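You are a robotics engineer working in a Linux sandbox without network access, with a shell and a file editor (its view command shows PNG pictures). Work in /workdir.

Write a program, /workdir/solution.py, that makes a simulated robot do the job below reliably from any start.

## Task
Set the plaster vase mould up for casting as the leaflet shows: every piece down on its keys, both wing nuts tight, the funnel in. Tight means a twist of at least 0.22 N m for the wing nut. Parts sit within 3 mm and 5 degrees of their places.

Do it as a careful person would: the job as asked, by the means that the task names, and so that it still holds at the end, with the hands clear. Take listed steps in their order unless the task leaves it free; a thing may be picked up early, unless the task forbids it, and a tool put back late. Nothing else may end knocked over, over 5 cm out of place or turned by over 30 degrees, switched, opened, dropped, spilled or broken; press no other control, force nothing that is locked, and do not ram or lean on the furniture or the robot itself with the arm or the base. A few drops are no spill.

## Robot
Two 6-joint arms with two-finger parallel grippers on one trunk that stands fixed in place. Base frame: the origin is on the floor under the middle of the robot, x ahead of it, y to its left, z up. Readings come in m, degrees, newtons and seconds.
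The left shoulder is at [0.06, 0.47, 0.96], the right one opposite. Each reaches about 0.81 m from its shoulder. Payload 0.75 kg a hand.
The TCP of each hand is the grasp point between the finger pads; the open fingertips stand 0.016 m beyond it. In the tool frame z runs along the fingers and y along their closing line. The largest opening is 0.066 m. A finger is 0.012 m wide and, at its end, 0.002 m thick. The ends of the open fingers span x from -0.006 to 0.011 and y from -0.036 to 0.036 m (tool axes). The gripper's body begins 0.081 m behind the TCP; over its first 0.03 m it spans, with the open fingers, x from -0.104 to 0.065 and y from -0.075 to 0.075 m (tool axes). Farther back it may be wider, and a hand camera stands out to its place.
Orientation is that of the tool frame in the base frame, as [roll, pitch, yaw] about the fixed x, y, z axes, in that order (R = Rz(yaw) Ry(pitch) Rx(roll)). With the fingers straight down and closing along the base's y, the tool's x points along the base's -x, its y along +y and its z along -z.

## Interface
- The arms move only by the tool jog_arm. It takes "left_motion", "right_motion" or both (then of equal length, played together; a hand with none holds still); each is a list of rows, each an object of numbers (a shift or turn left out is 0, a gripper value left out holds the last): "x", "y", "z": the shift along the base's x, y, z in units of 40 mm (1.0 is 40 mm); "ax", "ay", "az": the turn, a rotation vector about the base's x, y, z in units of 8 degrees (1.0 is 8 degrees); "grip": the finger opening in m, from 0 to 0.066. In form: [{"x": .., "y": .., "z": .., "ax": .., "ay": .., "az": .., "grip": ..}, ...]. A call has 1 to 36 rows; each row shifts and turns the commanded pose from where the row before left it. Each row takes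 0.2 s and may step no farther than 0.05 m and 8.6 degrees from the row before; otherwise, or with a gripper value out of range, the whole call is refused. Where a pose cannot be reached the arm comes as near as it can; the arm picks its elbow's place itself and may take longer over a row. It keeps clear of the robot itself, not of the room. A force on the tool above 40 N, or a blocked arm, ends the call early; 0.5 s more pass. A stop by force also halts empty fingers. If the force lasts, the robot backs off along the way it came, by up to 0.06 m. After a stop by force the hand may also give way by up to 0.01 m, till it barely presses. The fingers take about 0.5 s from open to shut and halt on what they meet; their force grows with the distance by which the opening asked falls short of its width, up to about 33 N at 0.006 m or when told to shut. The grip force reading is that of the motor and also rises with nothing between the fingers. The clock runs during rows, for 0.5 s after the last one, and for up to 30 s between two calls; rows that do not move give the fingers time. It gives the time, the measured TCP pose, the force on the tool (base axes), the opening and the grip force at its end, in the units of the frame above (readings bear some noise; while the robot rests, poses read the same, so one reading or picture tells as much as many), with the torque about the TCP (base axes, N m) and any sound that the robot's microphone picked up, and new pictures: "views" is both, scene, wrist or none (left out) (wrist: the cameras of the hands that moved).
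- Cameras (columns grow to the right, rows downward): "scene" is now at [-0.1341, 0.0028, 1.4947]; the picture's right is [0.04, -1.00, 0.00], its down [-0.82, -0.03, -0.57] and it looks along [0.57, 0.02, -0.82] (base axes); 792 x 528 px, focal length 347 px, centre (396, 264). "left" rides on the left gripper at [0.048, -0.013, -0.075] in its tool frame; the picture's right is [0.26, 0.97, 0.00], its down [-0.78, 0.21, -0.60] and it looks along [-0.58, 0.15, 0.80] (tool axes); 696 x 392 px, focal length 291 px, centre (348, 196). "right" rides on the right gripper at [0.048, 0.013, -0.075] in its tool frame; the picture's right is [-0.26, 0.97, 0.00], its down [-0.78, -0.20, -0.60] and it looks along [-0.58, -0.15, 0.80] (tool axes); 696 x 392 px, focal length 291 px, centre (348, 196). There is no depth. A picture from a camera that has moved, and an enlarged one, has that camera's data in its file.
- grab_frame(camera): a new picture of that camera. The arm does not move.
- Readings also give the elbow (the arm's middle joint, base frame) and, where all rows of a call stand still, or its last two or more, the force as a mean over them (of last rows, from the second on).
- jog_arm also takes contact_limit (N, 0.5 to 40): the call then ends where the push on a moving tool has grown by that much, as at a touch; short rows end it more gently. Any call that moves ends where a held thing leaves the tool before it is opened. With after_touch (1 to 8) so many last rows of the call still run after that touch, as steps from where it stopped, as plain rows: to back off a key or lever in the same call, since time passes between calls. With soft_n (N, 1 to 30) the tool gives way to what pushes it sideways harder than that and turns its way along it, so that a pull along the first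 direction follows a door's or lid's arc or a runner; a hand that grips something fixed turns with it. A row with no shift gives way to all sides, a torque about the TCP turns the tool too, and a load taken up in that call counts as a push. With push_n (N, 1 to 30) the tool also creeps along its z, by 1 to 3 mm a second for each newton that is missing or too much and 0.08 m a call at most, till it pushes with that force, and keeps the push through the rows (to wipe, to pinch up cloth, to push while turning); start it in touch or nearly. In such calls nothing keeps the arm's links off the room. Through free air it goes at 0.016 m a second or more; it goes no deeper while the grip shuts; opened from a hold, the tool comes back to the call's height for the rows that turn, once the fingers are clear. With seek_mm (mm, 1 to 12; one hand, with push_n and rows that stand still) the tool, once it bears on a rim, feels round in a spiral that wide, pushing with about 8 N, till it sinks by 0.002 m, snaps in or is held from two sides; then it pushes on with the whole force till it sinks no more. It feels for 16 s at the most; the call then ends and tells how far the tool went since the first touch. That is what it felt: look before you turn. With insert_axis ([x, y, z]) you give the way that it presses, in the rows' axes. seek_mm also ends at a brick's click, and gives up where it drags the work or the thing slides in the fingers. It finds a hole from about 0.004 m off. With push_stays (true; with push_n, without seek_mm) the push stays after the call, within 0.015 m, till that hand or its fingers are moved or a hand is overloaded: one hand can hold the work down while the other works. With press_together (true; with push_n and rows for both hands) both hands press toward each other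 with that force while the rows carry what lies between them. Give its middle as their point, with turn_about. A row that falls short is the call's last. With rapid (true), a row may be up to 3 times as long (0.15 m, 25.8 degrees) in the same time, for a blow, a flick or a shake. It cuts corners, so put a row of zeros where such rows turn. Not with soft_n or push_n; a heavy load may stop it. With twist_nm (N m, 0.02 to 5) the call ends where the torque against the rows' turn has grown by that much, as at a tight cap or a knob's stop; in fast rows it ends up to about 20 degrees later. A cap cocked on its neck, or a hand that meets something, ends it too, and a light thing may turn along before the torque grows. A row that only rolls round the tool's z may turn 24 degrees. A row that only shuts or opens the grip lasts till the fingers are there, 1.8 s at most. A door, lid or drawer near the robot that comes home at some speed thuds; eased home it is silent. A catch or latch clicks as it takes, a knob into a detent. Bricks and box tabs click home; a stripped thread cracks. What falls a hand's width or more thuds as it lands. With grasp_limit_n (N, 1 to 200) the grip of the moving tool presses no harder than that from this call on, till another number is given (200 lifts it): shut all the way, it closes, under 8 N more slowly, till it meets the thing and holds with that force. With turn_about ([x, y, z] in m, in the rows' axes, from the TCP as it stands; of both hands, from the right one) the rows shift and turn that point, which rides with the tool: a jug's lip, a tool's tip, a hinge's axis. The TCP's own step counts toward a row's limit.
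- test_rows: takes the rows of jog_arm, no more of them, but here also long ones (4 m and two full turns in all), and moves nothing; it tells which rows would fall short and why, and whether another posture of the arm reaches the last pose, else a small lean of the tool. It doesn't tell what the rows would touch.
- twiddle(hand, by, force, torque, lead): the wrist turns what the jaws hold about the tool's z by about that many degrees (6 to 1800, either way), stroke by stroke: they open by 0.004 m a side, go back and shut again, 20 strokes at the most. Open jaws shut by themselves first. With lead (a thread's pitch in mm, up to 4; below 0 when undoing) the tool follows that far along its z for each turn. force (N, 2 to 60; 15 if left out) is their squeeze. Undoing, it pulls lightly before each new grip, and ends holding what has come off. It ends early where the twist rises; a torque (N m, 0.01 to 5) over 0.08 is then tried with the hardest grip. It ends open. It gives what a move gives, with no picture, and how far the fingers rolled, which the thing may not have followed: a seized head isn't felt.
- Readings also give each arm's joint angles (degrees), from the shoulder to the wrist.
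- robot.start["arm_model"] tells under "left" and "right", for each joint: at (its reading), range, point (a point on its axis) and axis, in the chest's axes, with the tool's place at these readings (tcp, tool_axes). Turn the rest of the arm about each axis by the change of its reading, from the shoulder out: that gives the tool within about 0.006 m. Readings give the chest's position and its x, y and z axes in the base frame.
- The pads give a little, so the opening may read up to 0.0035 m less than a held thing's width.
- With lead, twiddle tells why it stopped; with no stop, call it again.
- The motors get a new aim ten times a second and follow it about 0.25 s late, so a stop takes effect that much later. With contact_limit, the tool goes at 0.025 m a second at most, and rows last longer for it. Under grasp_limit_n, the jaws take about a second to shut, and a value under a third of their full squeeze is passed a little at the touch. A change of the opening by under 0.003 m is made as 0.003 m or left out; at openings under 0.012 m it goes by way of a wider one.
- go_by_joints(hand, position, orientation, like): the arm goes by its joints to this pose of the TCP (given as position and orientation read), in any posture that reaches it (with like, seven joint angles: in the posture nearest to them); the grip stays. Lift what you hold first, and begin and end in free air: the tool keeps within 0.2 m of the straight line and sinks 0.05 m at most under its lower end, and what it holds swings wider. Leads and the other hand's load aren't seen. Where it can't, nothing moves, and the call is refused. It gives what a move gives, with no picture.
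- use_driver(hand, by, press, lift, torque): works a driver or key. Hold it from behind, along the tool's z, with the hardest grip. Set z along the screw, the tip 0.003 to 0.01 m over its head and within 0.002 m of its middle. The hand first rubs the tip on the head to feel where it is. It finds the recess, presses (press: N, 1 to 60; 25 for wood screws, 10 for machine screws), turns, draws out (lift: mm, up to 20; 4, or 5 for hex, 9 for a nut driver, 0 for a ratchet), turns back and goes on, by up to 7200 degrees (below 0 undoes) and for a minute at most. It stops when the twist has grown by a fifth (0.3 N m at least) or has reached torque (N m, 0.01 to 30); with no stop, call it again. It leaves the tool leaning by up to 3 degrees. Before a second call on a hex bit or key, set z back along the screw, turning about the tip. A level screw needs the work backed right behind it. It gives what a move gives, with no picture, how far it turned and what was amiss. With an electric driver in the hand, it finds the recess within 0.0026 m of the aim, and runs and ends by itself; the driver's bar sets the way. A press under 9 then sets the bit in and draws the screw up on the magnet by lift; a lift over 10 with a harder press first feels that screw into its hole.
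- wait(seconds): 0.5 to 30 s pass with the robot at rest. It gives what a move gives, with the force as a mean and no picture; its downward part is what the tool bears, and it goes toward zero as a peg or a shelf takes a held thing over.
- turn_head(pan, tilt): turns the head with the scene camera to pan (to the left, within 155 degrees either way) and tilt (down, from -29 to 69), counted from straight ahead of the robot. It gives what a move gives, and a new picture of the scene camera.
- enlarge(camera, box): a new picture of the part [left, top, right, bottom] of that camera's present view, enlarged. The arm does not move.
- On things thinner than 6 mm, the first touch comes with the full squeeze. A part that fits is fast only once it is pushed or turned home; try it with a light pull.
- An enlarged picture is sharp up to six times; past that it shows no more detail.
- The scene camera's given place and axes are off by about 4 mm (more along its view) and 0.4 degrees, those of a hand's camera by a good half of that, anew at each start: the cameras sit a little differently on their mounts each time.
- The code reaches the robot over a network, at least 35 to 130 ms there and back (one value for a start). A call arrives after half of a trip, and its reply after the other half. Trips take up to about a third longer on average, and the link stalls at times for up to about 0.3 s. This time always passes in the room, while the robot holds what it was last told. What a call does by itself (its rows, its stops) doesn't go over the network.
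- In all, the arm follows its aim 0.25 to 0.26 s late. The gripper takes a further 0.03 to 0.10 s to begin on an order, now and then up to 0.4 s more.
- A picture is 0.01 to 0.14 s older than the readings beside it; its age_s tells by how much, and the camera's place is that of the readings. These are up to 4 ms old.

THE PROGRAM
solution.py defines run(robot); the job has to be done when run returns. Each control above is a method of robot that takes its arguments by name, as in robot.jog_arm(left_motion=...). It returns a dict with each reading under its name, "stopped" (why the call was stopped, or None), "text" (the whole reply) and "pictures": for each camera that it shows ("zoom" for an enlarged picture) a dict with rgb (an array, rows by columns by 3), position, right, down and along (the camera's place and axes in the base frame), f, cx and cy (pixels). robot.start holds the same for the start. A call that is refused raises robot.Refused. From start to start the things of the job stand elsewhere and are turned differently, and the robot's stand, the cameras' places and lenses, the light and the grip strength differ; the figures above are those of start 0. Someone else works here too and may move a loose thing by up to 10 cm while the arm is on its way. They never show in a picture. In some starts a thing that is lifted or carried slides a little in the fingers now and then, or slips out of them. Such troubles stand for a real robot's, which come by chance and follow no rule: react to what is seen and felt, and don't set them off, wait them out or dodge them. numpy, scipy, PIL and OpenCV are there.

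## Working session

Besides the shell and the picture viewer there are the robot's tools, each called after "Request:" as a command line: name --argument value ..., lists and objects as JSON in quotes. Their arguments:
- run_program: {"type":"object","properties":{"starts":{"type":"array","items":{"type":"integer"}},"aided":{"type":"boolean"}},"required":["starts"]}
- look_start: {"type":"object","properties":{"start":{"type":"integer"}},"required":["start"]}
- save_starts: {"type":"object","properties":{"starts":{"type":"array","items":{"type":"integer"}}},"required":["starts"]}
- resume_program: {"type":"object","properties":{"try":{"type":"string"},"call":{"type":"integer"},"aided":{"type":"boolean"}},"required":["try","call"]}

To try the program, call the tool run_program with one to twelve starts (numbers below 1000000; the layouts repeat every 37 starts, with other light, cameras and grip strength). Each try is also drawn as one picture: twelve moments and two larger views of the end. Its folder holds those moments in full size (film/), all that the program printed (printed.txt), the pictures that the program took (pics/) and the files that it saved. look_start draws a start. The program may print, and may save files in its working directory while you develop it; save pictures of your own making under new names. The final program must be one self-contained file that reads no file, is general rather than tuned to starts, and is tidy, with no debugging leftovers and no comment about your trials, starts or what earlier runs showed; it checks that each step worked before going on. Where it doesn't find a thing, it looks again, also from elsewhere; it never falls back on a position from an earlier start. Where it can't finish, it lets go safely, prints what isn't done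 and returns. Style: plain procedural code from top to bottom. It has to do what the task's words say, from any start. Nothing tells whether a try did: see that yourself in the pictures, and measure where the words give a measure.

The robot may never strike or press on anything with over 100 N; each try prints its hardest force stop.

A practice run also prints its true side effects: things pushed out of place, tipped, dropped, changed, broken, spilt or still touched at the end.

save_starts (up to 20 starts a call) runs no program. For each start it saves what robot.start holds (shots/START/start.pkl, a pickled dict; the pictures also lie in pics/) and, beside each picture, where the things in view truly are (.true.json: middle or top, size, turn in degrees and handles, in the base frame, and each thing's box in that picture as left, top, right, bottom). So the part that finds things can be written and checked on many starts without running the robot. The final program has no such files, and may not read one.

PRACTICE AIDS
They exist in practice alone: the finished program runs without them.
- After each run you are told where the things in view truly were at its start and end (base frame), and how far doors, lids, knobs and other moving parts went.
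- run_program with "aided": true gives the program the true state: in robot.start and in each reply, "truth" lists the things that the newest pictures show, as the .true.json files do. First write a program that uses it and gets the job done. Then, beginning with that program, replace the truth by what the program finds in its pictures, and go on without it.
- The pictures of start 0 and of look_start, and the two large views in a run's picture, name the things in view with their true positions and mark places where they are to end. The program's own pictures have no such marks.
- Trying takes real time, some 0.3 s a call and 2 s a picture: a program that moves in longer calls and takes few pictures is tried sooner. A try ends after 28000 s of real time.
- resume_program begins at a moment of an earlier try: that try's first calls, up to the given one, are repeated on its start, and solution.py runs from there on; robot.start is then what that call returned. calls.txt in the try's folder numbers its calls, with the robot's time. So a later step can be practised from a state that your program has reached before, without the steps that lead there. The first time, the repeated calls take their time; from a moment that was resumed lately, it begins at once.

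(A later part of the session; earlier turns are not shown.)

```bash
cd /workdir/dev; cat p7_handle.py p9_run.py
```

```text
# ---------------------------------------------------------------- handling

FINGERTIPS = box([3.5], (-30, 30), [15]) * MM
ENTRY = {"bar": ROD_TOP - SEATS["bar"][1], "nut": ROD_TOP - SEATS["nut"][1], "funnel": SPOUT}  # mm over the seat
ENTERED = {"bar": 0.0225, "nut": 0.0105, "funnel": 0.018}  # at these heights a part is surely on its rod or in its hole
GROPING = [(0.6, 0), (1.3, 0), (1.3, 144), (1.3, 288), (1.3, 72), (1.3, 216), (2, 0), (0, 0)]  # next aims: mm, degrees
JAMS = 2  # after so many jams of the funnel, the nuts are slackened and the holes lined up afresh


def body_of(arm):
    return loaded(arm.width, arm.held, arm.hold) if arm.held else gripper(arm.width)


def room_for(job, arm, floor=BOARD):
    return obstacles(job.poses, floor, arm.held)


def travel(job, arm, goal):
    """Takes the tool up, across at the lowest clear height, and down to a true pose."""
    arm.error = expected_error(arm, posture(arm, goal))
    goal, body = as_read(arm, goal), body_of(arm)
    room, end = room_for(job, arm) if "board" in job.poses else None, posture(arm, goal)
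    for height in max(arm.read[2, 3], goal[2, 3]) + np.arange(0, 0.3, 0.02):
        up = straight(arm, arm.angles, raised(arm.read, height - arm.read[2, 3]))
        down = straight(arm, end, raised(goal, height - goal[2, 3]))[::-1] + [end]
        across = swept(arm, up[-1], down[0])
        if not room or all(min(clearance(arm, forward(arm, angles)[0], body, room)) > 0.022 for angles in across):
            break
    return follow(job, [(arm, up + across + down[1:])])


def park(job, arm):
    """Takes a hand out of the head's view, and sets its aim afresh by a move of the joints."""
    if not arm.parked:
        home = upright((0.3, 0.45 * arm.side, 1.0), 0)
        if not (travel(job, arm, home) or travel(job, arm, home)):
            return
        turn = Rotation.from_matrix(home[:3, :3]).as_euler("xyz", degrees=True)
        with contextlib.suppress(job.robot.Refused):
            note(job, job.robot.go_by_joints(hand=arm.name, position=home[:3, 3].tolist(), orientation=turn.tolist()))
            arm.aim, arm.bias, arm.doubt = home, SAG, 10.0
        arm.parked = True


def come_over(job, arm, goal, hover):
    """Brings the tool over a true pose, high enough to be clear of everything before it has seen where it is."""
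    body, room = body_of(arm), room_for(job, arm)
    entry = next((height for height in hover + np.arange(0.012, 0.25, 0.005)
                  if min(clearance(arm, raised(goal, height), body, room)) > 0.02), 0.25)
    return travel(job, arm, raised(goal, entry))


def level_with(arm, goal):
    """The goal, raised to the tool's height."""
    return raised(goal, max(0.0, true_pose(arm)[2, 3] - goal[2, 3]))


def sink_to(job, arm, goal):
    """Lowers the tool through free air to a true pose; gives how far above it the tool stays."""
    for _ in range(3):
        if true_pose(arm)[2, 3] - goal[2, 3] > 0.0015:
            glide(job, arm, goal, 0.004)
    return true_pose(arm)[2, 3] - goal[2, 3]


def relax(job, arm):
    """Takes the strain off the joints, so that the hand stays put when it lets go."""
    follow(job, [(arm, [arm.angles])], free=False)


def back_off(job, arm, height=0.03):
    return shift_by(job, arm, (0, 0, height), 0.008)


def still_workable(job, arm, name, T, hold):
    return bool(workable(job.poses, name, T, [(0, arm, hold)], 0.0005))


def reach_for(job, arm, name, hold, hover):
    """Brings the fingers down to a hold on a thing, by sight; tells whether they got there."""
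    if not come_over(job, arm, job.poses[name] @ hold, hover):
        return False
    if not sight_thing(job, arm, name, False):
        if name != "base" and not on_mould(job.poses, name):
            del job.poses[name]
        return False
    goal = job.poses[name] @ hold
    if not (still_workable(job, arm, name, job.poses[name], hold)
            and glide(job, arm, level_with(arm, goal)) and glide(job, arm, raised(goal, hover))
            and sight_thing(job, arm, name, True) and still_workable(job, arm, name, job.poses[name], hold)):
        return False
    goal = job.poses[name] @ hold
    if not settle(job, arm, raised(goal, hover), FINGERTIPS, 0.0012 if kind_of(name) == "nut" else 0.002):
        return False
    short = sink_to(job, arm, goal)
    dbg("  reach", name, "short", round(short / MM, 1), (gap(true_pose(arm), goal)[0] / MM).round(1))  # DBG
    if short > 0.004:
        back_off(job, arm)
    return short <= 0.004


def grip(job, arm, name, hold, hover):
    """Shuts the fingers on a thing; tells whether they have it as planned."""
    set_grip(job, [arm], opening_for(name, hold))
    if not reach_for(job, arm, name, hold, hover):
        return False
    set_grip(job, [arm], 0.0, grasp_limit_n=14 if name == "funnel" else 200)
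    dbg("  grip", name, "width", arm.width, job.reply[arm.name + "_grasp_force"])  # DBG
    if abs(arm.width - (0.007 if name == "base" else width_at(name, hold))) < 0.005:
        return True
    set_grip(job, [arm], opening_for(name, hold))
    back_off(job, arm)
    return False


def hover_for(poses, name, hold):
    """The height over its hold at which the open fingers are just clear of a part."""
    return corners_of(name, poses[name])[:, 2].max() - (poses[name] @ hold @ PINCH)[2, 3] + 0.013


def pick(job, arm, name, hold):
    """Takes a part up; tells whether it is in the hand."""
    if not grip(job, arm, name, hold, hover_for(job.poses, name, hold)):
        arm.shunned.append((name, hold))
        return False
    arm.held, arm.hold = name, hold
    return back_off(job, arm) and holding(arm)


def draw_in(job, arm, name, hold):
    """Draws a part toward the shoulder, with the shut fingers in its hole."""
    set_grip(job, [arm], 0.0)
    drawn = reach_for(job, arm, name, hold, hover_for(job.poses, name, hold))
    if drawn:
        way = (arm.shoulder - job.poses[name][:3, 3]) * (1, 1, 0)
        way *= 1 - 0.57 / size(way)
        drawn = shift_by(job, arm, way, 0.004, free=False)
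        job.poses[name] = nudged(job.poses[name], way)
        shift_by(job, arm, -0.025 * arm.read[:3, 2], 0.006)
    set_grip(job, [arm], 0.03)
    return drawn


def release(job, arm):
    """Opens the fingers on what they hold and draws them up clear of it."""
    name = arm.held
    relax(job, arm)
    job.poses[name], arm.held = true_pose(arm) @ inv(arm.hold), None
    set_grip(job, [arm], opening_for(name, arm.hold))
    back_off(job, arm)


def underside(arm):
    """Points of the held part's underside, in the tool frame."""
    return carry(inv(arm.hold), FORMS[arm.held]["face"] * (1, 1, 0))


def hover_at(job, arm, T, anchors, slack=0.0012):
    """Holds the load still at a pose in free air, true to it by sight."""
    return (glide(job, arm, T @ arm.hold) and sight_load(job, arm, anchors, True)
            and settle(job, arm, T @ arm.hold, underside(arm), slack))


def lower_to(job, arm, T, anchors):
    """Lowers the load to a pose, with little force; gives how far over it the load stays, or None if it isn't seen."""
    for past in (0.003, 0.006):
        glide(job, arm, raised(T @ arm.hold, -past), 0.004, free=False)
        if not sight_load(job, arm, anchors, True):
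            return None
        over = carry(true_pose(arm) - T @ arm.hold, underside(arm))[:, 2].max()
        dbg("  lower over", round(over / MM, 1), *((g * k).round(1) for g, k in zip(gap(true_pose(arm) @ inv(arm.hold), T), (1000, 1))))  # DBG
        if not 0.002 < over < 0.0042:
            break
    return over


def put_down(job, arm, goal):
    """Stands the held part on the board: gently by sight, and by feel where that leaves a doubt."""
    name = arm.held
    if not come_over(job, arm, goal @ arm.hold, 0.012):
        return False
    sight_load(job, arm, [], False)
    if not (holding(arm) and glide(job, arm, level_with(arm, goal @ arm.hold))):
        return False
    hover_at(job, arm, raised(goal, 0.012), [], 0.003)
    if not near(true_pose(arm), goal @ arm.hold, 0.03):
        back_off(job, arm)
        return False
    over = lower_to(job, arm, goal, [])
    if not holding(arm):
        return False
    for past in (0.008, 0.016, 0.024) if over is None or over > 0.002 else []:
        glide(job, arm, raised(goal @ arm.hold, -past), 0.004, free=False)
        dbg("  put down short", (gap(true_pose(arm), goal @ arm.hold)[0] / MM).round(1))  # DBG
        if gap(true_pose(arm), goal @ arm.hold)[0][2] + past > 0.0045:
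            break
    release(job, arm)
    job.poses[name] = nudged(goal, (job.poses[name] - goal)[:3, 3] * (1, 1, 0))
    return True


def stand_back(job, arm, skip):
    """Stands the held part where it came from, or on a free spot past so many; tipped, if it has swung
    too far in the fingers to be set down level."""
    name, pinch = arm.held, arm.hold @ PINCH
    spots = [T for _, T in sorted(free_spots(job.poses, name), key=lambda spot: spot[0])]
    spots = [job.poses[name]] * (not on_mould(job.poses, name)) + spots
    for tip, spot in itertools.product((0, 15, -15, 30, -30), spots[skip:]):
        goal = spot @ pinch @ pose(turn=(0, tip, 0)) @ inv(pinch)
        goal = raised(goal, floor_of(name, spot) - floor_of(name, goal))
        if workable(job.poses, name, goal, [(0, arm, arm.hold)], 0.003):
            dbg("PUT BACK", name, tip, goal[:2, 3].round(3), job.reply["time_s"])  # DBG
            if put_down(job, arm, goal):
                job.poses[name] = nudged(spot, (job.poses[name] - goal)[:3, 3])
            return


def let_go(job, arm):
    """After a step that went wrong: stands a held part back on the board, or notes that it has left the hand."""
    for skip in (0, 20, 40):
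        if holding(arm):
            stand_back(job, arm, skip)
    if holding(arm):
        shift_by(job, arm, (0, 0, BOARD - 0.005 - floor_of(arm.held, true_pose(arm) @ inv(arm.hold))), free=False)
        release(job, arm)
    if arm.held:
        name, last, arm.held = arm.held, true_pose(arm) @ inv(arm.hold), None
        print(f"{name} has left the hand.")
        dbg("LOST", name, last[:3, 3], arm.width, job.reply["time_s"])  # DBG
        if overlap(footprint(name, last), footprint("base", job.poses["base"], -0.02)):
            job.poses[name] = raised(last, min(0.0, seat_of(job.poses, name)[2, 3] + 0.03 - last[2, 3]))
        set_grip(job, [arm], WIDE)


def put_on(job, arm, seat):
    """Lowers the held part on to its keys, or over the rods, or into its hole. A second half comes down
    well aside of the first and then moves in. A funnel that jams is let go of, as it may then drop in by itself."""
    name, kind, anchors = arm.held, kind_of(arm.held), mould_anchors(job)
    beside = kind in ("blue", "pink") and kind in map(kind_of, job.done)
    goal, aside = (seat @ pose((shift * beside, 0, 0)) for shift in (0.001, 0.007))
    height = ENTRY.get(kind, KEY_HEIGHT) * MM + 0.006
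    if not (come_over(job, arm, aside @ arm.hold, FORMS[name]["dims"][2] if beside else height)
            and sight_load(job, arm, anchors, False)):
        return False
    if beside and not (glide(job, arm, level_with(arm, aside @ arm.hold))
                       and hover_at(job, arm, raised(aside, height), anchors, 0.003)):
        return False
    aim, drift = goal, np.zeros(3)
    for radius, angle in GROPING:
        if not (still_workable(job, arm, name, aim, arm.hold) and glide(job, arm, level_with(arm, aim @ arm.hold))):
            return False
        if hover_at(job, arm, raised(aim, height), anchors):
            over = lower_to(job, arm, raised(aim, ENTERED.get(kind, 0.0)), anchors)
            if over is not None and over <= 0.002:
                if kind in ("bar", "funnel"):
                    over = lower_to(job, arm, goal, anchors)
                jammed = kind == "funnel" and over is not None and over > 0.006
                job.jams += jammed
                return holding(arm) and not (jammed and job.jams == JAMS)
        drift += (true_pose(arm) @ inv(arm.hold) - aim)[:3, 3] * (1, 1, 0)
        aim = nudged(goal, -radius * MM * carry(flat(0, 0, 0, angle), drift) / (size(drift) + 1e-9))
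        back_off(job, arm, max(0.0, goal[2, 3] + height - carry(true_pose(arm), underside(arm))[:, 2].min()))
        if not sight_load(job, arm, anchors, True):
            return False
    return False


def top_shift(job):
    """How far the top's hole is from the bar's, as that will lie under tight nuts, and the shift that closes the gap.
    Work on the nuts draws the bar toward the robot; it also rides along with the top, as far as its play goes."""
    base = job.poses["base"] @ flat(0, 0, 0, 180 * (job.poses["base"][0, 1] < 0))
    top, bar = (carry(inv(base), job.poses[name][:3, 3]) / MM for name in ("top", "bar"))
    lengthwise, across = np.clip(2 * bar[0] - top[0], -0.7, 0.7) - top[0], np.clip(bar[1] - 0.5, -1.7, -0.5) - top[1]
    give = (1 + job.line_ups / 2) * (across < -0.3)
    return size((bar[0] - top[0], across)) * MM, base[:3, :2] @ (lengthwise, across - give) * MM


def push_to(job, arm, goal):
    """Presses the tool on to a true pose against friction, by aiming ever farther beyond it."""
    aim = goal
    for _ in range(6):
        glide(job, arm, aim, 0.003, free=False)
        miss = gap(goal, true_pose(arm))[0]
        dbg("   push", (miss / MM).round(1), ((aim - goal)[:3, 3] / MM).round(1))  # DBG
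        if size(miss[:2]) < 0.0007:
            break
        aim = nudged(aim, miss.clip(-0.0015, 0.0015) * (1.3, 1.3, 0.5))


def line_up(job, arm, hold):
    """Shifts the top on its keys, under the loose bar, so that the funnel will pass both holes."""
    shift = top_shift(job)[1]
    job.line_ups += 1
    dbg("LINE UP", arm.name, round(top_shift(job)[0] / MM, 1), (shift / MM).round(1), job.reply["time_s"])  # DBG
    if not grip(job, arm, "top", hold, hover_for(job.poses, "top", hold)):
        return False
    across = job.poses["top"][:3, 1]
    pushed = across * (across @ ((true_pose(arm) - job.poses["top"] @ hold) @ PINCH)[:3, 3])
    dbg("  pushed", (pushed / MM).round(1))  # DBG
    push_to(job, arm, nudged(true_pose(arm), shift - pushed))
    relax(job, arm)
    set_grip(job, [arm], WIDE)
    return back_off(job, arm)


def slide_base(job, ways, goal):
    """Draws the base to a goal with a hand on each rod. The shoulders give way, so they are led by their lag."""
    gripped = [arm for _, arm, hold in ways if grip(job, arm, "base", hold, 0.01)]
    if len(gripped) == 2:
        start, paths = job.poses["base"], []
        shift, turn = gap(goal, start)
        shares = eased(int(max(size(shift) / 0.006, size(turn) / 2)) + 1)
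        for arm in gripped:
            hold, path = inv(start) @ true_pose(arm), [arm.angles]
            for share in shares:
                tool = nudged(start, share * shift, share * turn) @ hold
                path.append(solve_joints(arm, as_read(arm, tool), path[-1]))
            paths.append((arm, path))
        ends = [path[-1] for _, path in paths]
        for _ in range(3):
            ran = follow(job, paths, free=False)
            lags = [(end - arm.angles) * np.eye(6)[0] for arm, end in zip(gripped, ends)]
            dbg("  slid", [(end - arm.angles).round(1).tolist() for arm, end in zip(gripped, ends)])  # DBG
            if not ran or np.abs(lags).max() < 0.4:
                break
            paths = [(arm, list(path[-1] + np.outer(eased(4), lag.clip(-2.5, 2.5))))
                     for (arm, path), lag in zip(paths, lags)]
        follow(job, [(arm, [arm.angles]) for arm in gripped], free=False)
        job.poses["base"] = goal
    if gripped:
        set_grip(job, gripped, 0.05)
    return len(gripped) == 2


# ---------------------------------------------------------------- the job

ROUNDS, SETBACKS = 60, 14
HOLES_APART = 0.001  # farther apart than this, the holes of top and bar may jam the funnel
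LOOKOUTS = [(0.3, 0.3, 0), (0.46, 0.22, -70), (0.3, 0.1, 0), (0.36, 0.25, 60)]  # x, y and heading, for the left hand


def find_board(job):
    """Turns the head till it shows the ware board; tells whether it does."""
    for pan, tilt in ((0, 52), (0, 45), (12, 56), (-12, 56)):
        picture = job.robot.turn_head(pan=pan, tilt=tilt)["pictures"]["scene"]
        job.whole, job.poses["head"] = make_view(picture, "head", np.eye(4)), camera_pose(picture)
        patch = overhead(job.whole, job.poses, (0.47, 0), (1.0, 1.3), 0.005)
        share, board = search([(job.whole, patch)], job.poses, "board")
        if share > enough("board"):
            job.poses["board"] = board
            return True
    return False


def look_around(job):
    """Finds all things with the hands out of the way, and missing ones with the hands' cameras;
    notes which parts are in place and gives the things that stay missing."""
    for arm in job.arms:
        park(job, arm)
    missing = survey(job)
    for arm in job.arms:
        if arm.mount is None:
            travel(job, arm, upright(job.poses["board"][:3, 3] + (-0.06, 0.26 * arm.side, 0.16), 0))
            find_mount(job, arm)
            park(job, arm)
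    wanted = [name for name in missing if name not in job.sought or name in ["base"] + still_to_do(job)[:1]]
    for arm in job.arms:
        for x, y, heading in LOOKOUTS:
            if set(wanted) & set(missing) and travel(job, arm, upright((x, y * arm.side, 0.99), heading * arm.side)):
                missing = search_by_hand(job, arm, missing)
        park(job, arm)
    job.sought = missing
    for name in PARTS:
        if kind_of(name) != "nut" and "base" not in missing and is_seated(job.poses, name):
            job.poses[name] = flat(*job.poses[name][:2, 3], seat_of(job.poses, name)[2, 3], yaw_of(job.poses[name]))
            job.done.add(name)
    return missing


def clear(job, names, target):
    """Moves the first of these parts for which there is a way, or a neighbour of it, to a better place.
    Tells whether that went as planned, or gives None if there is no way."""
    for name in names:
        for margin in (ROOMY, TIGHT):
            plan = (toppled(job.poses[name]) and righting_plan(job.arms, job.poses, name)
                    or clearing_plan(job.arms, job.poses, name, target, margin))
            if plan:
                part, (_, arm, hold), goal = plan
                dbg("FERRY", part, arm.name, round(plan[1][0], 1), goal[:2, 3].round(3), goal[2, :3].round(1), "TIGHT" * (margin == TIGHT), job.reply["time_s"])  # DBG
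                return pick(job, arm, part, hold) and put_down(job, arm, goal)
            for _, arm, hold in hooks(job.arms, job.poses, name)[:1]:
                dbg("DRAW", name, arm.name, job.reply["time_s"])  # DBG
                return draw_in(job, arm, name, hold)
    return None


def still_to_do(job):
    """The parts that are not in place and the nuts that are not tight, in the leaflet's order."""
    slack = [name for name in ("nut2", "nut1") if name in job.done - job.tight]
    return [name for name in PARTS[:-1] if name not in job.done] + slack + ["funnel"] * ("funnel" not in job.done)


def next_move(job, name):
    """Does the next thing toward seating this part; tells whether it went as planned."""
    poses, arms = job.poses, job.arms
    if job.jams >= JAMS and job.tight:
        print(f"The funnel jams; slackening {min(job.tight)} to line the holes up afresh.")
        dbg("REDO", ((poses["top"] - poses["bar"])[:2, 3] / MM).round(1), job.reply["time_s"])  # DBG
        return work_nut(job, min(job.tight))
    if job.jams >= JAMS:
        job.jams = job.line_ups = 0
    if on_rod(poses, name):
        if name in job.done and not job.tight and job.line_ups < 3 and top_shift(job)[0] > HOLES_APART:
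            for _, arm, hold in workable(poses, "top", poses["top"], all_ways(arms, "top"))[:1]:
                return line_up(job, arm, hold)
        return work_nut(job, name)
    if not job.done:
        if base_margin(arms, poses, poses["base"]) > -0.003:
            job.target = poses["base"]
        elif job.target is None:
            job.target = base_target(arms, poses)
        blockers, stranded = to_clear(arms, poses, job.target)
        cleared = clear(job, itertools.chain(blockers, stranded), job.target)
        if blockers or cleared is not None:
            return bool(cleared)
        if job.target is not poses["base"]:
            plan = rod_plan(arms, poses, job.target)
            dbg("SLIDE", job.target[:2, 3].round(3), round(yaw_of(job.target)), plan and (plan[1][:2, 3].round(3), round(yaw_of(plan[1]))), job.reply["time_s"])  # DBG
            return bool(plan) and slide_base(job, *plan)
    plan = best_plan(poses, name, poses[name], seating_plans(arms, poses, name))
    if not plan:
        cleared = clear(job, [name], poses["base"])
        plan = cleared is None and best_plan(poses, name, poses[name], seating_plans(arms, poses, name, TIGHT), TIGHT)
        if not plan:
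            return bool(cleared)
        dbg("TIGHT")  # DBG
    (_, arm, hold), seat = plan
    dbg("SEAT", name, arm.name, round(plan[0][0], 1), job.reply["time_s"])  # DBG
    if not pick(job, arm, name, hold):
        return False
    if not put_on(job, arm, seat):
        arm.shunned.append((name, hold))
        return False
    release(job, arm)
    poses[name], job.turned[name] = raised(seat, THREAD * (kind_of(name) == "nut")), 0.0
    return True


class Counted:  # DBG
    truths = []  # DBG
    def __init__(self, robot): self.robot, self.calls, self.start, self.Refused = robot, 0, robot.start, robot.Refused  # DBG
    def __getattr__(self, name):  # DBG
        def call(**k):  # DBG
            self.calls += 1; r = getattr(self.robot, name)(**k)  # DBG
            if name == "enlarge": self.truths = self.truths[-3:] + [r.get("truth", [])]  # DBG
            return r  # DBG
        return call  # DBG
def checkpoint(job, tag):  # DBG
    import pickle  # DBG
    pickle.dump({k: v for k, v in vars(job).items() if k != "robot"} | {"calls": job.robot.calls}, open(f"state_{job.robot.calls}.pkl", "wb")); dbg("CALL", job.robot.calls, tag, job.reply["time_s"])  # DBG
    for t in {str(t["centre"]): t for ts in job.robot.truths[-1:] for t in ts}.values():  # DBG
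        kind = {'mould clamp base':'base','white mould foot':'foot','blue mould half':'blue','pink mould half':'pink','yellow mould top':'top','wooden clamp bar':'bar','green slip funnel':'funnel','wing nut':'nut'}.get(t["name"])  # DBG
        if kind:  # DBG
            true = np.r_[t["centre"][:2], t["foot_top_z"][0]]; off = min([T[:3, 3] - true for n, T in job.poses.items() if kind_of(n) == kind] or [np.ones(3)], key=size)  # DBG
            if size(off) > 0.011 or abs(off[2]) > 0.003: dbg("  TRUTH", kind, t["centre"], t["foot_top_z"], t["yaw"], "belief off", (off / MM).round())  # DBG
RESUME = None  # DBG
STOP = "none"  # DBG


def run(robot):
    robot = Counted(robot)  # DBG
    job = SimpleNamespace(robot=robot, arms=[new_arm(robot.start, hand) for hand in ("left", "right")] if not RESUME else [],  # DBG
                          poses={}, done=set(), tight=set(), turned={"nut1": 0.0, "nut2": 0.0}, idle={"nut1": [], "nut2": []}, target=None, sought=[], line_ups=0, jams=0)  # DBG
    if RESUME: import pickle; vars(job).update(min((pickle.load(open(f"/workdir/runs/{r}.pkl", "rb")) for r in RESUME.split(",")), key=lambda s: abs(s["reply"]["time_s"] - robot.start["time_s"]))); robot.calls = job.calls  # DBG
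    #FINAL job = SimpleNamespace(robot=robot, arms=[new_arm(robot.start, hand) for hand in ("left", "right")], poses={},
    #FINAL                       done=set(), tight=set(), turned={"nut1": 0.0, "nut2": 0.0}, idle={"nut1": [], "nut2": []},
    #FINAL                       target=None, sought=[], line_ups=0, jams=0)
    note(job, robot.start)
    for arm in job.arms:
        park(job, arm)
    if "board" not in job.poses and not find_board(job):  # DBG
    #FINAL if not find_board(job):
        print("Not done: the ware board was not found.")
        return
    setbacks = 0
    for turn in range(ROUNDS + 1):
        missing, left = look_around(job), still_to_do(job)
        checkpoint(job, f"{left[:1]} missing {missing}")  # DBG
        if left[:1] == [STOP]: break  # DBG
        if not left or setbacks == SETBACKS or turn == ROUNDS:
            break
        advanced = False
        with contextlib.suppress(robot.Refused):
            advanced = "base" not in missing and left[0] not in missing and next_move(job, left[0])
        if not advanced:
            print(f"A step toward seating {left[0]} has not worked; looking again.")
            setbacks, job.target = setbacks + 1, None
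            dbg("SETBACK", setbacks, left[0], job.reply["time_s"])  # DBG
            for arm in job.arms:
                let_go(job, arm)
    print("Not done: " + ", ".join(left) + "." if left else "The mould is set up.")
    print("setbacks", setbacks, "rounds", turn, "t", job.reply["time_s"])  # DBG
```

```bash
cd /workdir/dev; cat p3_arm.py; cat /tmp/fs.py /tmp/real.py
```

```text
# ---------------------------------------------------------------- the arms' kinematics

JOINTS = [0, 1, 3, 4, 5, 6]
PLAY = np.array([0.11, 0.8, 0.36, 0.14, 0.15, 0.15])  # degrees of aim that friction swallows
STILL = np.array([0.04, 0.1, 0.1, 0.1, 0.1, 0.15])  # a joint with less to turn is left to its friction
SAG = np.array([0, -0.9, -0.5, 0, 0.1, 0])  # the aim that bears the arm's weight, before any is learned
OFFSETS = np.array([1, 1, 1.5, 3, 3, 3, 5, 3, 3])  # how far the joints (degrees) and the whole arm (mm) may read wrong
STRETCHED = 22.0  # the elbow's angle with the arm all but straight
WIDE = 0.066


def read_pose(reply, hand):
    T = pose(reply[hand + "_position"])
    T[:3, :3] = Rotation.from_euler("xyz", reply[hand + "_orientation"], degrees=True).as_matrix()
    return T


def new_arm(start, hand):
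    """An arm's geometry, from the robot's own model, and what is known of its state."""
    model, chest = start["arm_model"][hand], np.array(start["chest position"])
    points, read = np.array(model["point"])[JOINTS] + chest, read_pose(start, hand)
    tool = pose(model["tcp"] + chest)
    tool[:3, :3] = Rotation.from_matrix(np.array(model["tool_axes"]).T).as_matrix()
    at, mount = np.array(model["at"])[JOINTS], inv(read) @ camera_pose(start["pictures"][hand])
    return SimpleNamespace(
        name=hand, side=1 if hand == "left" else -1, points=points, tool=tool, at=at,
        axes=np.array(model["axis"])[JOINTS], limits=np.array(model["range"])[JOINTS],
        shoulder=points[1], hand_length=size(tool[:3, 3] - points[4]),
        reach=size(points[2] - points[1]) + size(points[4] - points[2]),
        told_mount=mount, mount=None, view=make_view(start["pictures"][hand], "hand", mount), outlooks={},
        read=read, aim=read, angles=at, bias=SAG, doubt=10.0,
        offsets=np.zeros(9), spread=np.diag(OFFSETS ** 2), error=(np.zeros(3), np.zeros(3)),
        width=start[hand + "_width"], held=None, hold=None, parked=False, shunned=[])


def forward(arm, angles):
    """The tool's pose at these joint angles, and its shift (m) and turn for a degree of each."""
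    T, axes, points = np.eye(4), [], []
    for point, axis, change in zip(arm.points, arm.axes, angles - arm.at):
        axes.append(T[:3, :3] @ axis)
        points.append(carry(T, point))
        joint = pose(point, axis * change)
        joint[:3, 3] -= joint[:3, :3] @ point
        T = T @ joint
    T = T @ arm.tool
    return T, np.c_[np.radians(np.cross(axes, T[:3, 3] - np.array(points))), axes].T


def solve_joints(arm, goal, angles, bounded=True):
    """The joint angles for a pose. Near the end of its reach or of a joint, the tool leans and keeps its place."""
    low, high = arm.limits[:, 0] + 6, arm.limits[:, 1] - 6
    low[2], low[5], high[5] = STRETCHED, -np.inf, np.inf
    weights = np.repeat([10 / MM, 1], 3)
    for _ in range(15):
        T, J = forward(arm, angles)
        J, miss = J * weights[:, None], np.concatenate(gap(goal, T)) * weights
        step = np.linalg.lstsq(J, miss, rcond=1e-7)[0]
        if bounded and np.any((angles + step < low) | (angles + step > high)):
            step = lsq_linear(J, miss, (low - angles, high - angles), method="bvls").x
        angles = angles + step * min(1.0, 25 / (np.abs(step).max() + 1e-9))
        if np.abs(step).max() < 1e-2:
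            break
    return angles


def wrist_of(arm, T):
    """From the shoulder to the wrist, for this pose of the tool."""
    return T[:3, 3] - arm.hand_length * T[:3, 2] - arm.shoulder


def spare_reach(arm, T):
    return arm.reach - size(wrist_of(arm, T))


def posture(arm, T):
    """The elbow-up joint angles for a pose of the tool."""
    wrist = wrist_of(arm, T)
    azimuth = np.degrees(np.arctan2(wrist[1], wrist[0]))
    roll = arm.side * wrap(yaw_of(T) - 180 - azimuth)
    angles = solve_joints(arm, T, np.array([-arm.side * azimuth, 25, 85, 0, 65, roll]))
    angles[5] = wrap(angles[5])
    return angles


def upright(at, yaw, lean=0.0):
    """A pose of the tool with its fingers down; a lean takes the wrist toward the camera's side."""
    return pose(at, (0, 0, yaw)) @ pose(turn=(0, 180 - lean, 0))


def true_pose(arm):
    return nudged(arm.read, *arm.error)


def as_read(arm, T):
    return nudged(T, -arm.error[0], -arm.error[1])


def error_rates(arm, angles):
    """How the tool's error (mm, degrees) follows from the offsets of the joints and of the whole arm."""
    return np.c_[forward(arm, angles)[1] / np.repeat([MM, 1], 3)[:, None], np.eye(6)[:, :3]]


def expected_error(arm, angles):
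    error = error_rates(arm, angles) @ arm.offsets
    return error[:3] * MM, error[3:]


def learn_error(arm):
    """Refines the arm's offsets by the error that has just been seen."""
    rates, spread = error_rates(arm, arm.angles), arm.spread + np.diag((0.08 * OFFSETS) ** 2)
    gain = spread @ rates.T @ np.linalg.inv(rates @ spread @ rates.T + np.diag(np.repeat([2.0, 0.7], 3) ** 2))
    arm.offsets = arm.offsets + gain @ (np.r_[arm.error[0] / MM, arm.error[1]] - rates @ arm.offsets)
    arm.spread = spread - gain @ rates @ spread


# ---------------------------------------------------------------- moving

def note(job, reply):
    """Takes in a reply's readings."""
    job.reply = reply
    for arm in job.arms:
        arm.read, arm.width = read_pose(reply, arm.name), reply[arm.name + "_width"]
        arm.angles = solve_joints(arm, arm.read, np.array(reply[arm.name + "_joint angles"])[JOINTS], False)
    return reply


def rows_of(plans):
    """For each step of the (arm, aims) pairs, a row for each arm; long steps are split."""
    steps = []
    for gaps in zip(*([gap(b, a) for a, b in zip([arm.aim] + aims, aims)] for arm, aims in plans)):
        count = int(max(max(size(shift) / 0.045, size(turn) / 8.3) for shift, turn in gaps)) + 1
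        rows = [np.r_[shift / 0.04, turn / 8] / count for shift, turn in gaps]
        steps += [[dict(zip(("x", "y", "z", "ax", "ay", "az"), row.tolist())) for row in rows] for _ in range(count)]
    return steps


def jog(job, plans, grip=None, **options):
    """Plays the aims of (arm, aims) pairs together; tells whether all of it ran."""
    steps = rows_of(plans)
    for row in steps[0] if grip is not None else []:
        row["grip"] = float(grip)
    for first in range(0, len(steps), 36):
        motions = {arm.name + "_motion": [step[k] for step in steps[first:first + 36]]
                   for k, (arm, _) in enumerate(plans)}
        reply = note(job, job.robot.jog_arm(views="none", **motions, **options))
        ran = not reply["stopped"] and "out of reach" not in reply["text"]
        if reply.get("sound"): dbg("SOUND", reply["sound"], reply["time_s"])  # DBG
        for arm, aims in plans:
            arm.aim, arm.doubt, arm.parked = (aims[-1], arm.doubt, False) if ran else (arm.read, 10.0, False)
        if not ran:
            dbg("STOPPED", reply["time_s"], reply["stopped"], [l for l in reply["text"].split("\n") if "reach" in l])  # DBG
            return False
    return True


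def set_grip(job, arms, opening, **options):
    jog(job, [(arm, [arm.aim] * 3) for arm in arms], opening, **options)


def led_aims(arm, path):
    """Aims for a path of joint angles that lead each joint by its play, in the way it turns."""
    aims, turned, way = [], arm.angles, np.zeros(6)
    for angles in path:
        moves = np.abs(angles - turned) > STILL
        way, turned = np.where(moves, np.sign(angles - turned), way), np.where(moves, angles, turned)
        aims.append(forward(arm, angles + arm.bias + way * PLAY)[0])
    return aims


def follow(job, paths, free=True, **options):
    """Moves (arm, joint path) pairs together. In free air a share of the miss at the end is learned,
    the larger the farther the arm has come."""
    for arm, path in paths:
        arm.doubt += 0.15 + (size(gap(forward(arm, path[-1])[0], arm.read)[0]) / 0.025) ** 2
    before = [arm.angles for arm, _ in paths]  # DBG
    ran = jog(job, [(arm, led_aims(arm, path + path[-1:])) for arm, path in paths], **options)
    for (arm, path), b in zip(paths, before): open("moves.txt", "a").write(f"{job.reply['time_s']} {arm.name[0]} {int(free)} n{len(path)} want {(path[-1] - b).round(2)} miss {(path[-1] - arm.angles).round(2)} bias {arm.bias.round(2)} d {arm.doubt:.1f} mm {(gap(arm.read, forward(arm, path[-1])[0])[0] / MM).round(1)}\n")  # DBG
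    if ran and free:
        for arm, path in paths:
            miss = path[-1] - arm.angles
            arm.doubt = arm.doubt / (arm.doubt + 1)
            arm.bias = arm.bias + arm.doubt * miss * min(1.0, 2.5 / (np.abs(miss).max() + 1e-9))
    return ran


def eased(count):
    """Shares of a way, from rest to rest, that take no step longer than one in count."""
    steps = np.minimum(np.minimum(np.arange(1, count + 3), np.arange(count + 2, 0, -1)), 3)
    return np.cumsum(steps) / steps.sum()


def straight(arm, angles, goal, step=0.012):
    """The joint path from these angles along a straight line to a pose, as the arm reads it."""
    start, path = forward(arm, angles)[0], []
    shift, turn = gap(goal, start)
    for share in eased(int(max(size(shift) / step, size(turn) / 3)) + 1):
        angles = solve_joints(arm, nudged(start, share * shift, share * turn), angles)
        path.append(angles)
    return path


def swept(arm, angles, goal):
    """The joint path on which all joints turn evenly from these angles to those."""
    shares = np.linspace(0, 1, 6)[:, None]
    stations = [forward(arm, between)[0] for between in angles + shares * (goal - angles)]
    gaps = [gap(b, a) for a, b in zip(stations, stations[1:])]
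    count = int(5 * max(max(size(shift) / 0.03, size(turn) / 6.5) for shift, turn in gaps)) + 1
    return list(angles + eased(count)[:, None] * (goal - angles))


def shift_by(job, arm, shift, step=0.012, **options):
    return follow(job, [(arm, straight(arm, arm.angles, nudged(arm.read, shift), step))], **options)


def glide(job, arm, goal, step=0.012, **options):
    """Moves the tool along a straight line to a true pose."""
    return follow(job, [(arm, straight(arm, arm.angles, as_read(arm, goal), step))], **options)


def miss_of(arm, goal, points):
    """How far the worst of these points of the tool is off; its height counts less."""
    off = carry(goal, points) - carry(true_pose(arm), points)
    return max(np.linalg.norm(off[:, :2], axis=1).max(), 0.7 * np.abs(off[:, 2]).max())


def settle(job, arm, goal, points, slack):
    """Corrects the tool till these points of it are within the slack of a true pose."""
    for attempt in range(8):
        dbg("   settle", round(miss_of(arm, goal, points) / MM, 1), *((g * k).round(1) for g, k in zip(gap(goal, true_pose(arm)), (1000, 1))))  # DBG
        if miss_of(arm, goal, points) < slack * max(1, attempt / 4):
            break
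        if not glide(job, arm, goal):
            return False
    return miss_of(arm, goal, points) < 2.5 * slack
import sys; runs=sys.argv[1:]; sys.argv=sys.argv[:1]
exec(open('/workdir/dev/t_tip.py').read().split("if __name__")[0])
import re
ol=level_head
def level_head(poses,views):
    b=poses['head'].copy(); ol(poses,views); H.append(((poses['head']-b)[2,3]*1000).round(1))
for run in runs:
    H=[]; DBG.clear(); job,miss,t=first_survey(run); s=int(run.split('start')[1]); TP=start_truth(s%37); off=(job.poses['board']-TP['board'])[:2,3]
    o=[]
    for n,T in job.poses.items():
        if n in PARTS+['base']:
            d=min((T[:2,3]-U[:2,3]-off for m,U in TP.items() if kind_of(m)==kind_of(n)),key=size)
            if size(d)>.004 or tilt_of(T)>1 or floor_of(n,T)<.757: o.append(f"{n} d{(d*1000).round()} tilt {tilt_of(T):.0f} floor {floor_of(n,T):.3f}")
    print(run,miss,round(t),'s',[float(h) for h in H],' '.join(re.sub(r' *search (\w+) ([\d.]+).*',r'\1:\2',d) for d in DBG if 'search' in d and 'None' not in d),o,flush=True)
import sys; runs=sys.argv[1:]; sys.argv=sys.argv[:1]
exec(open('/workdir/dev/t_tip.py').read().split("if __name__")[0])
__name__='x'; src=open('/workdir/dev/t_plan.py').read(); exec(src[src.index('def desc'):])
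for run in runs:
    job,miss,t=first_survey(run); DBG.clear(); simulate(int(run.split('start')[1])%37,{k:v for k,v in job.poses.items() if k!='head'})
```

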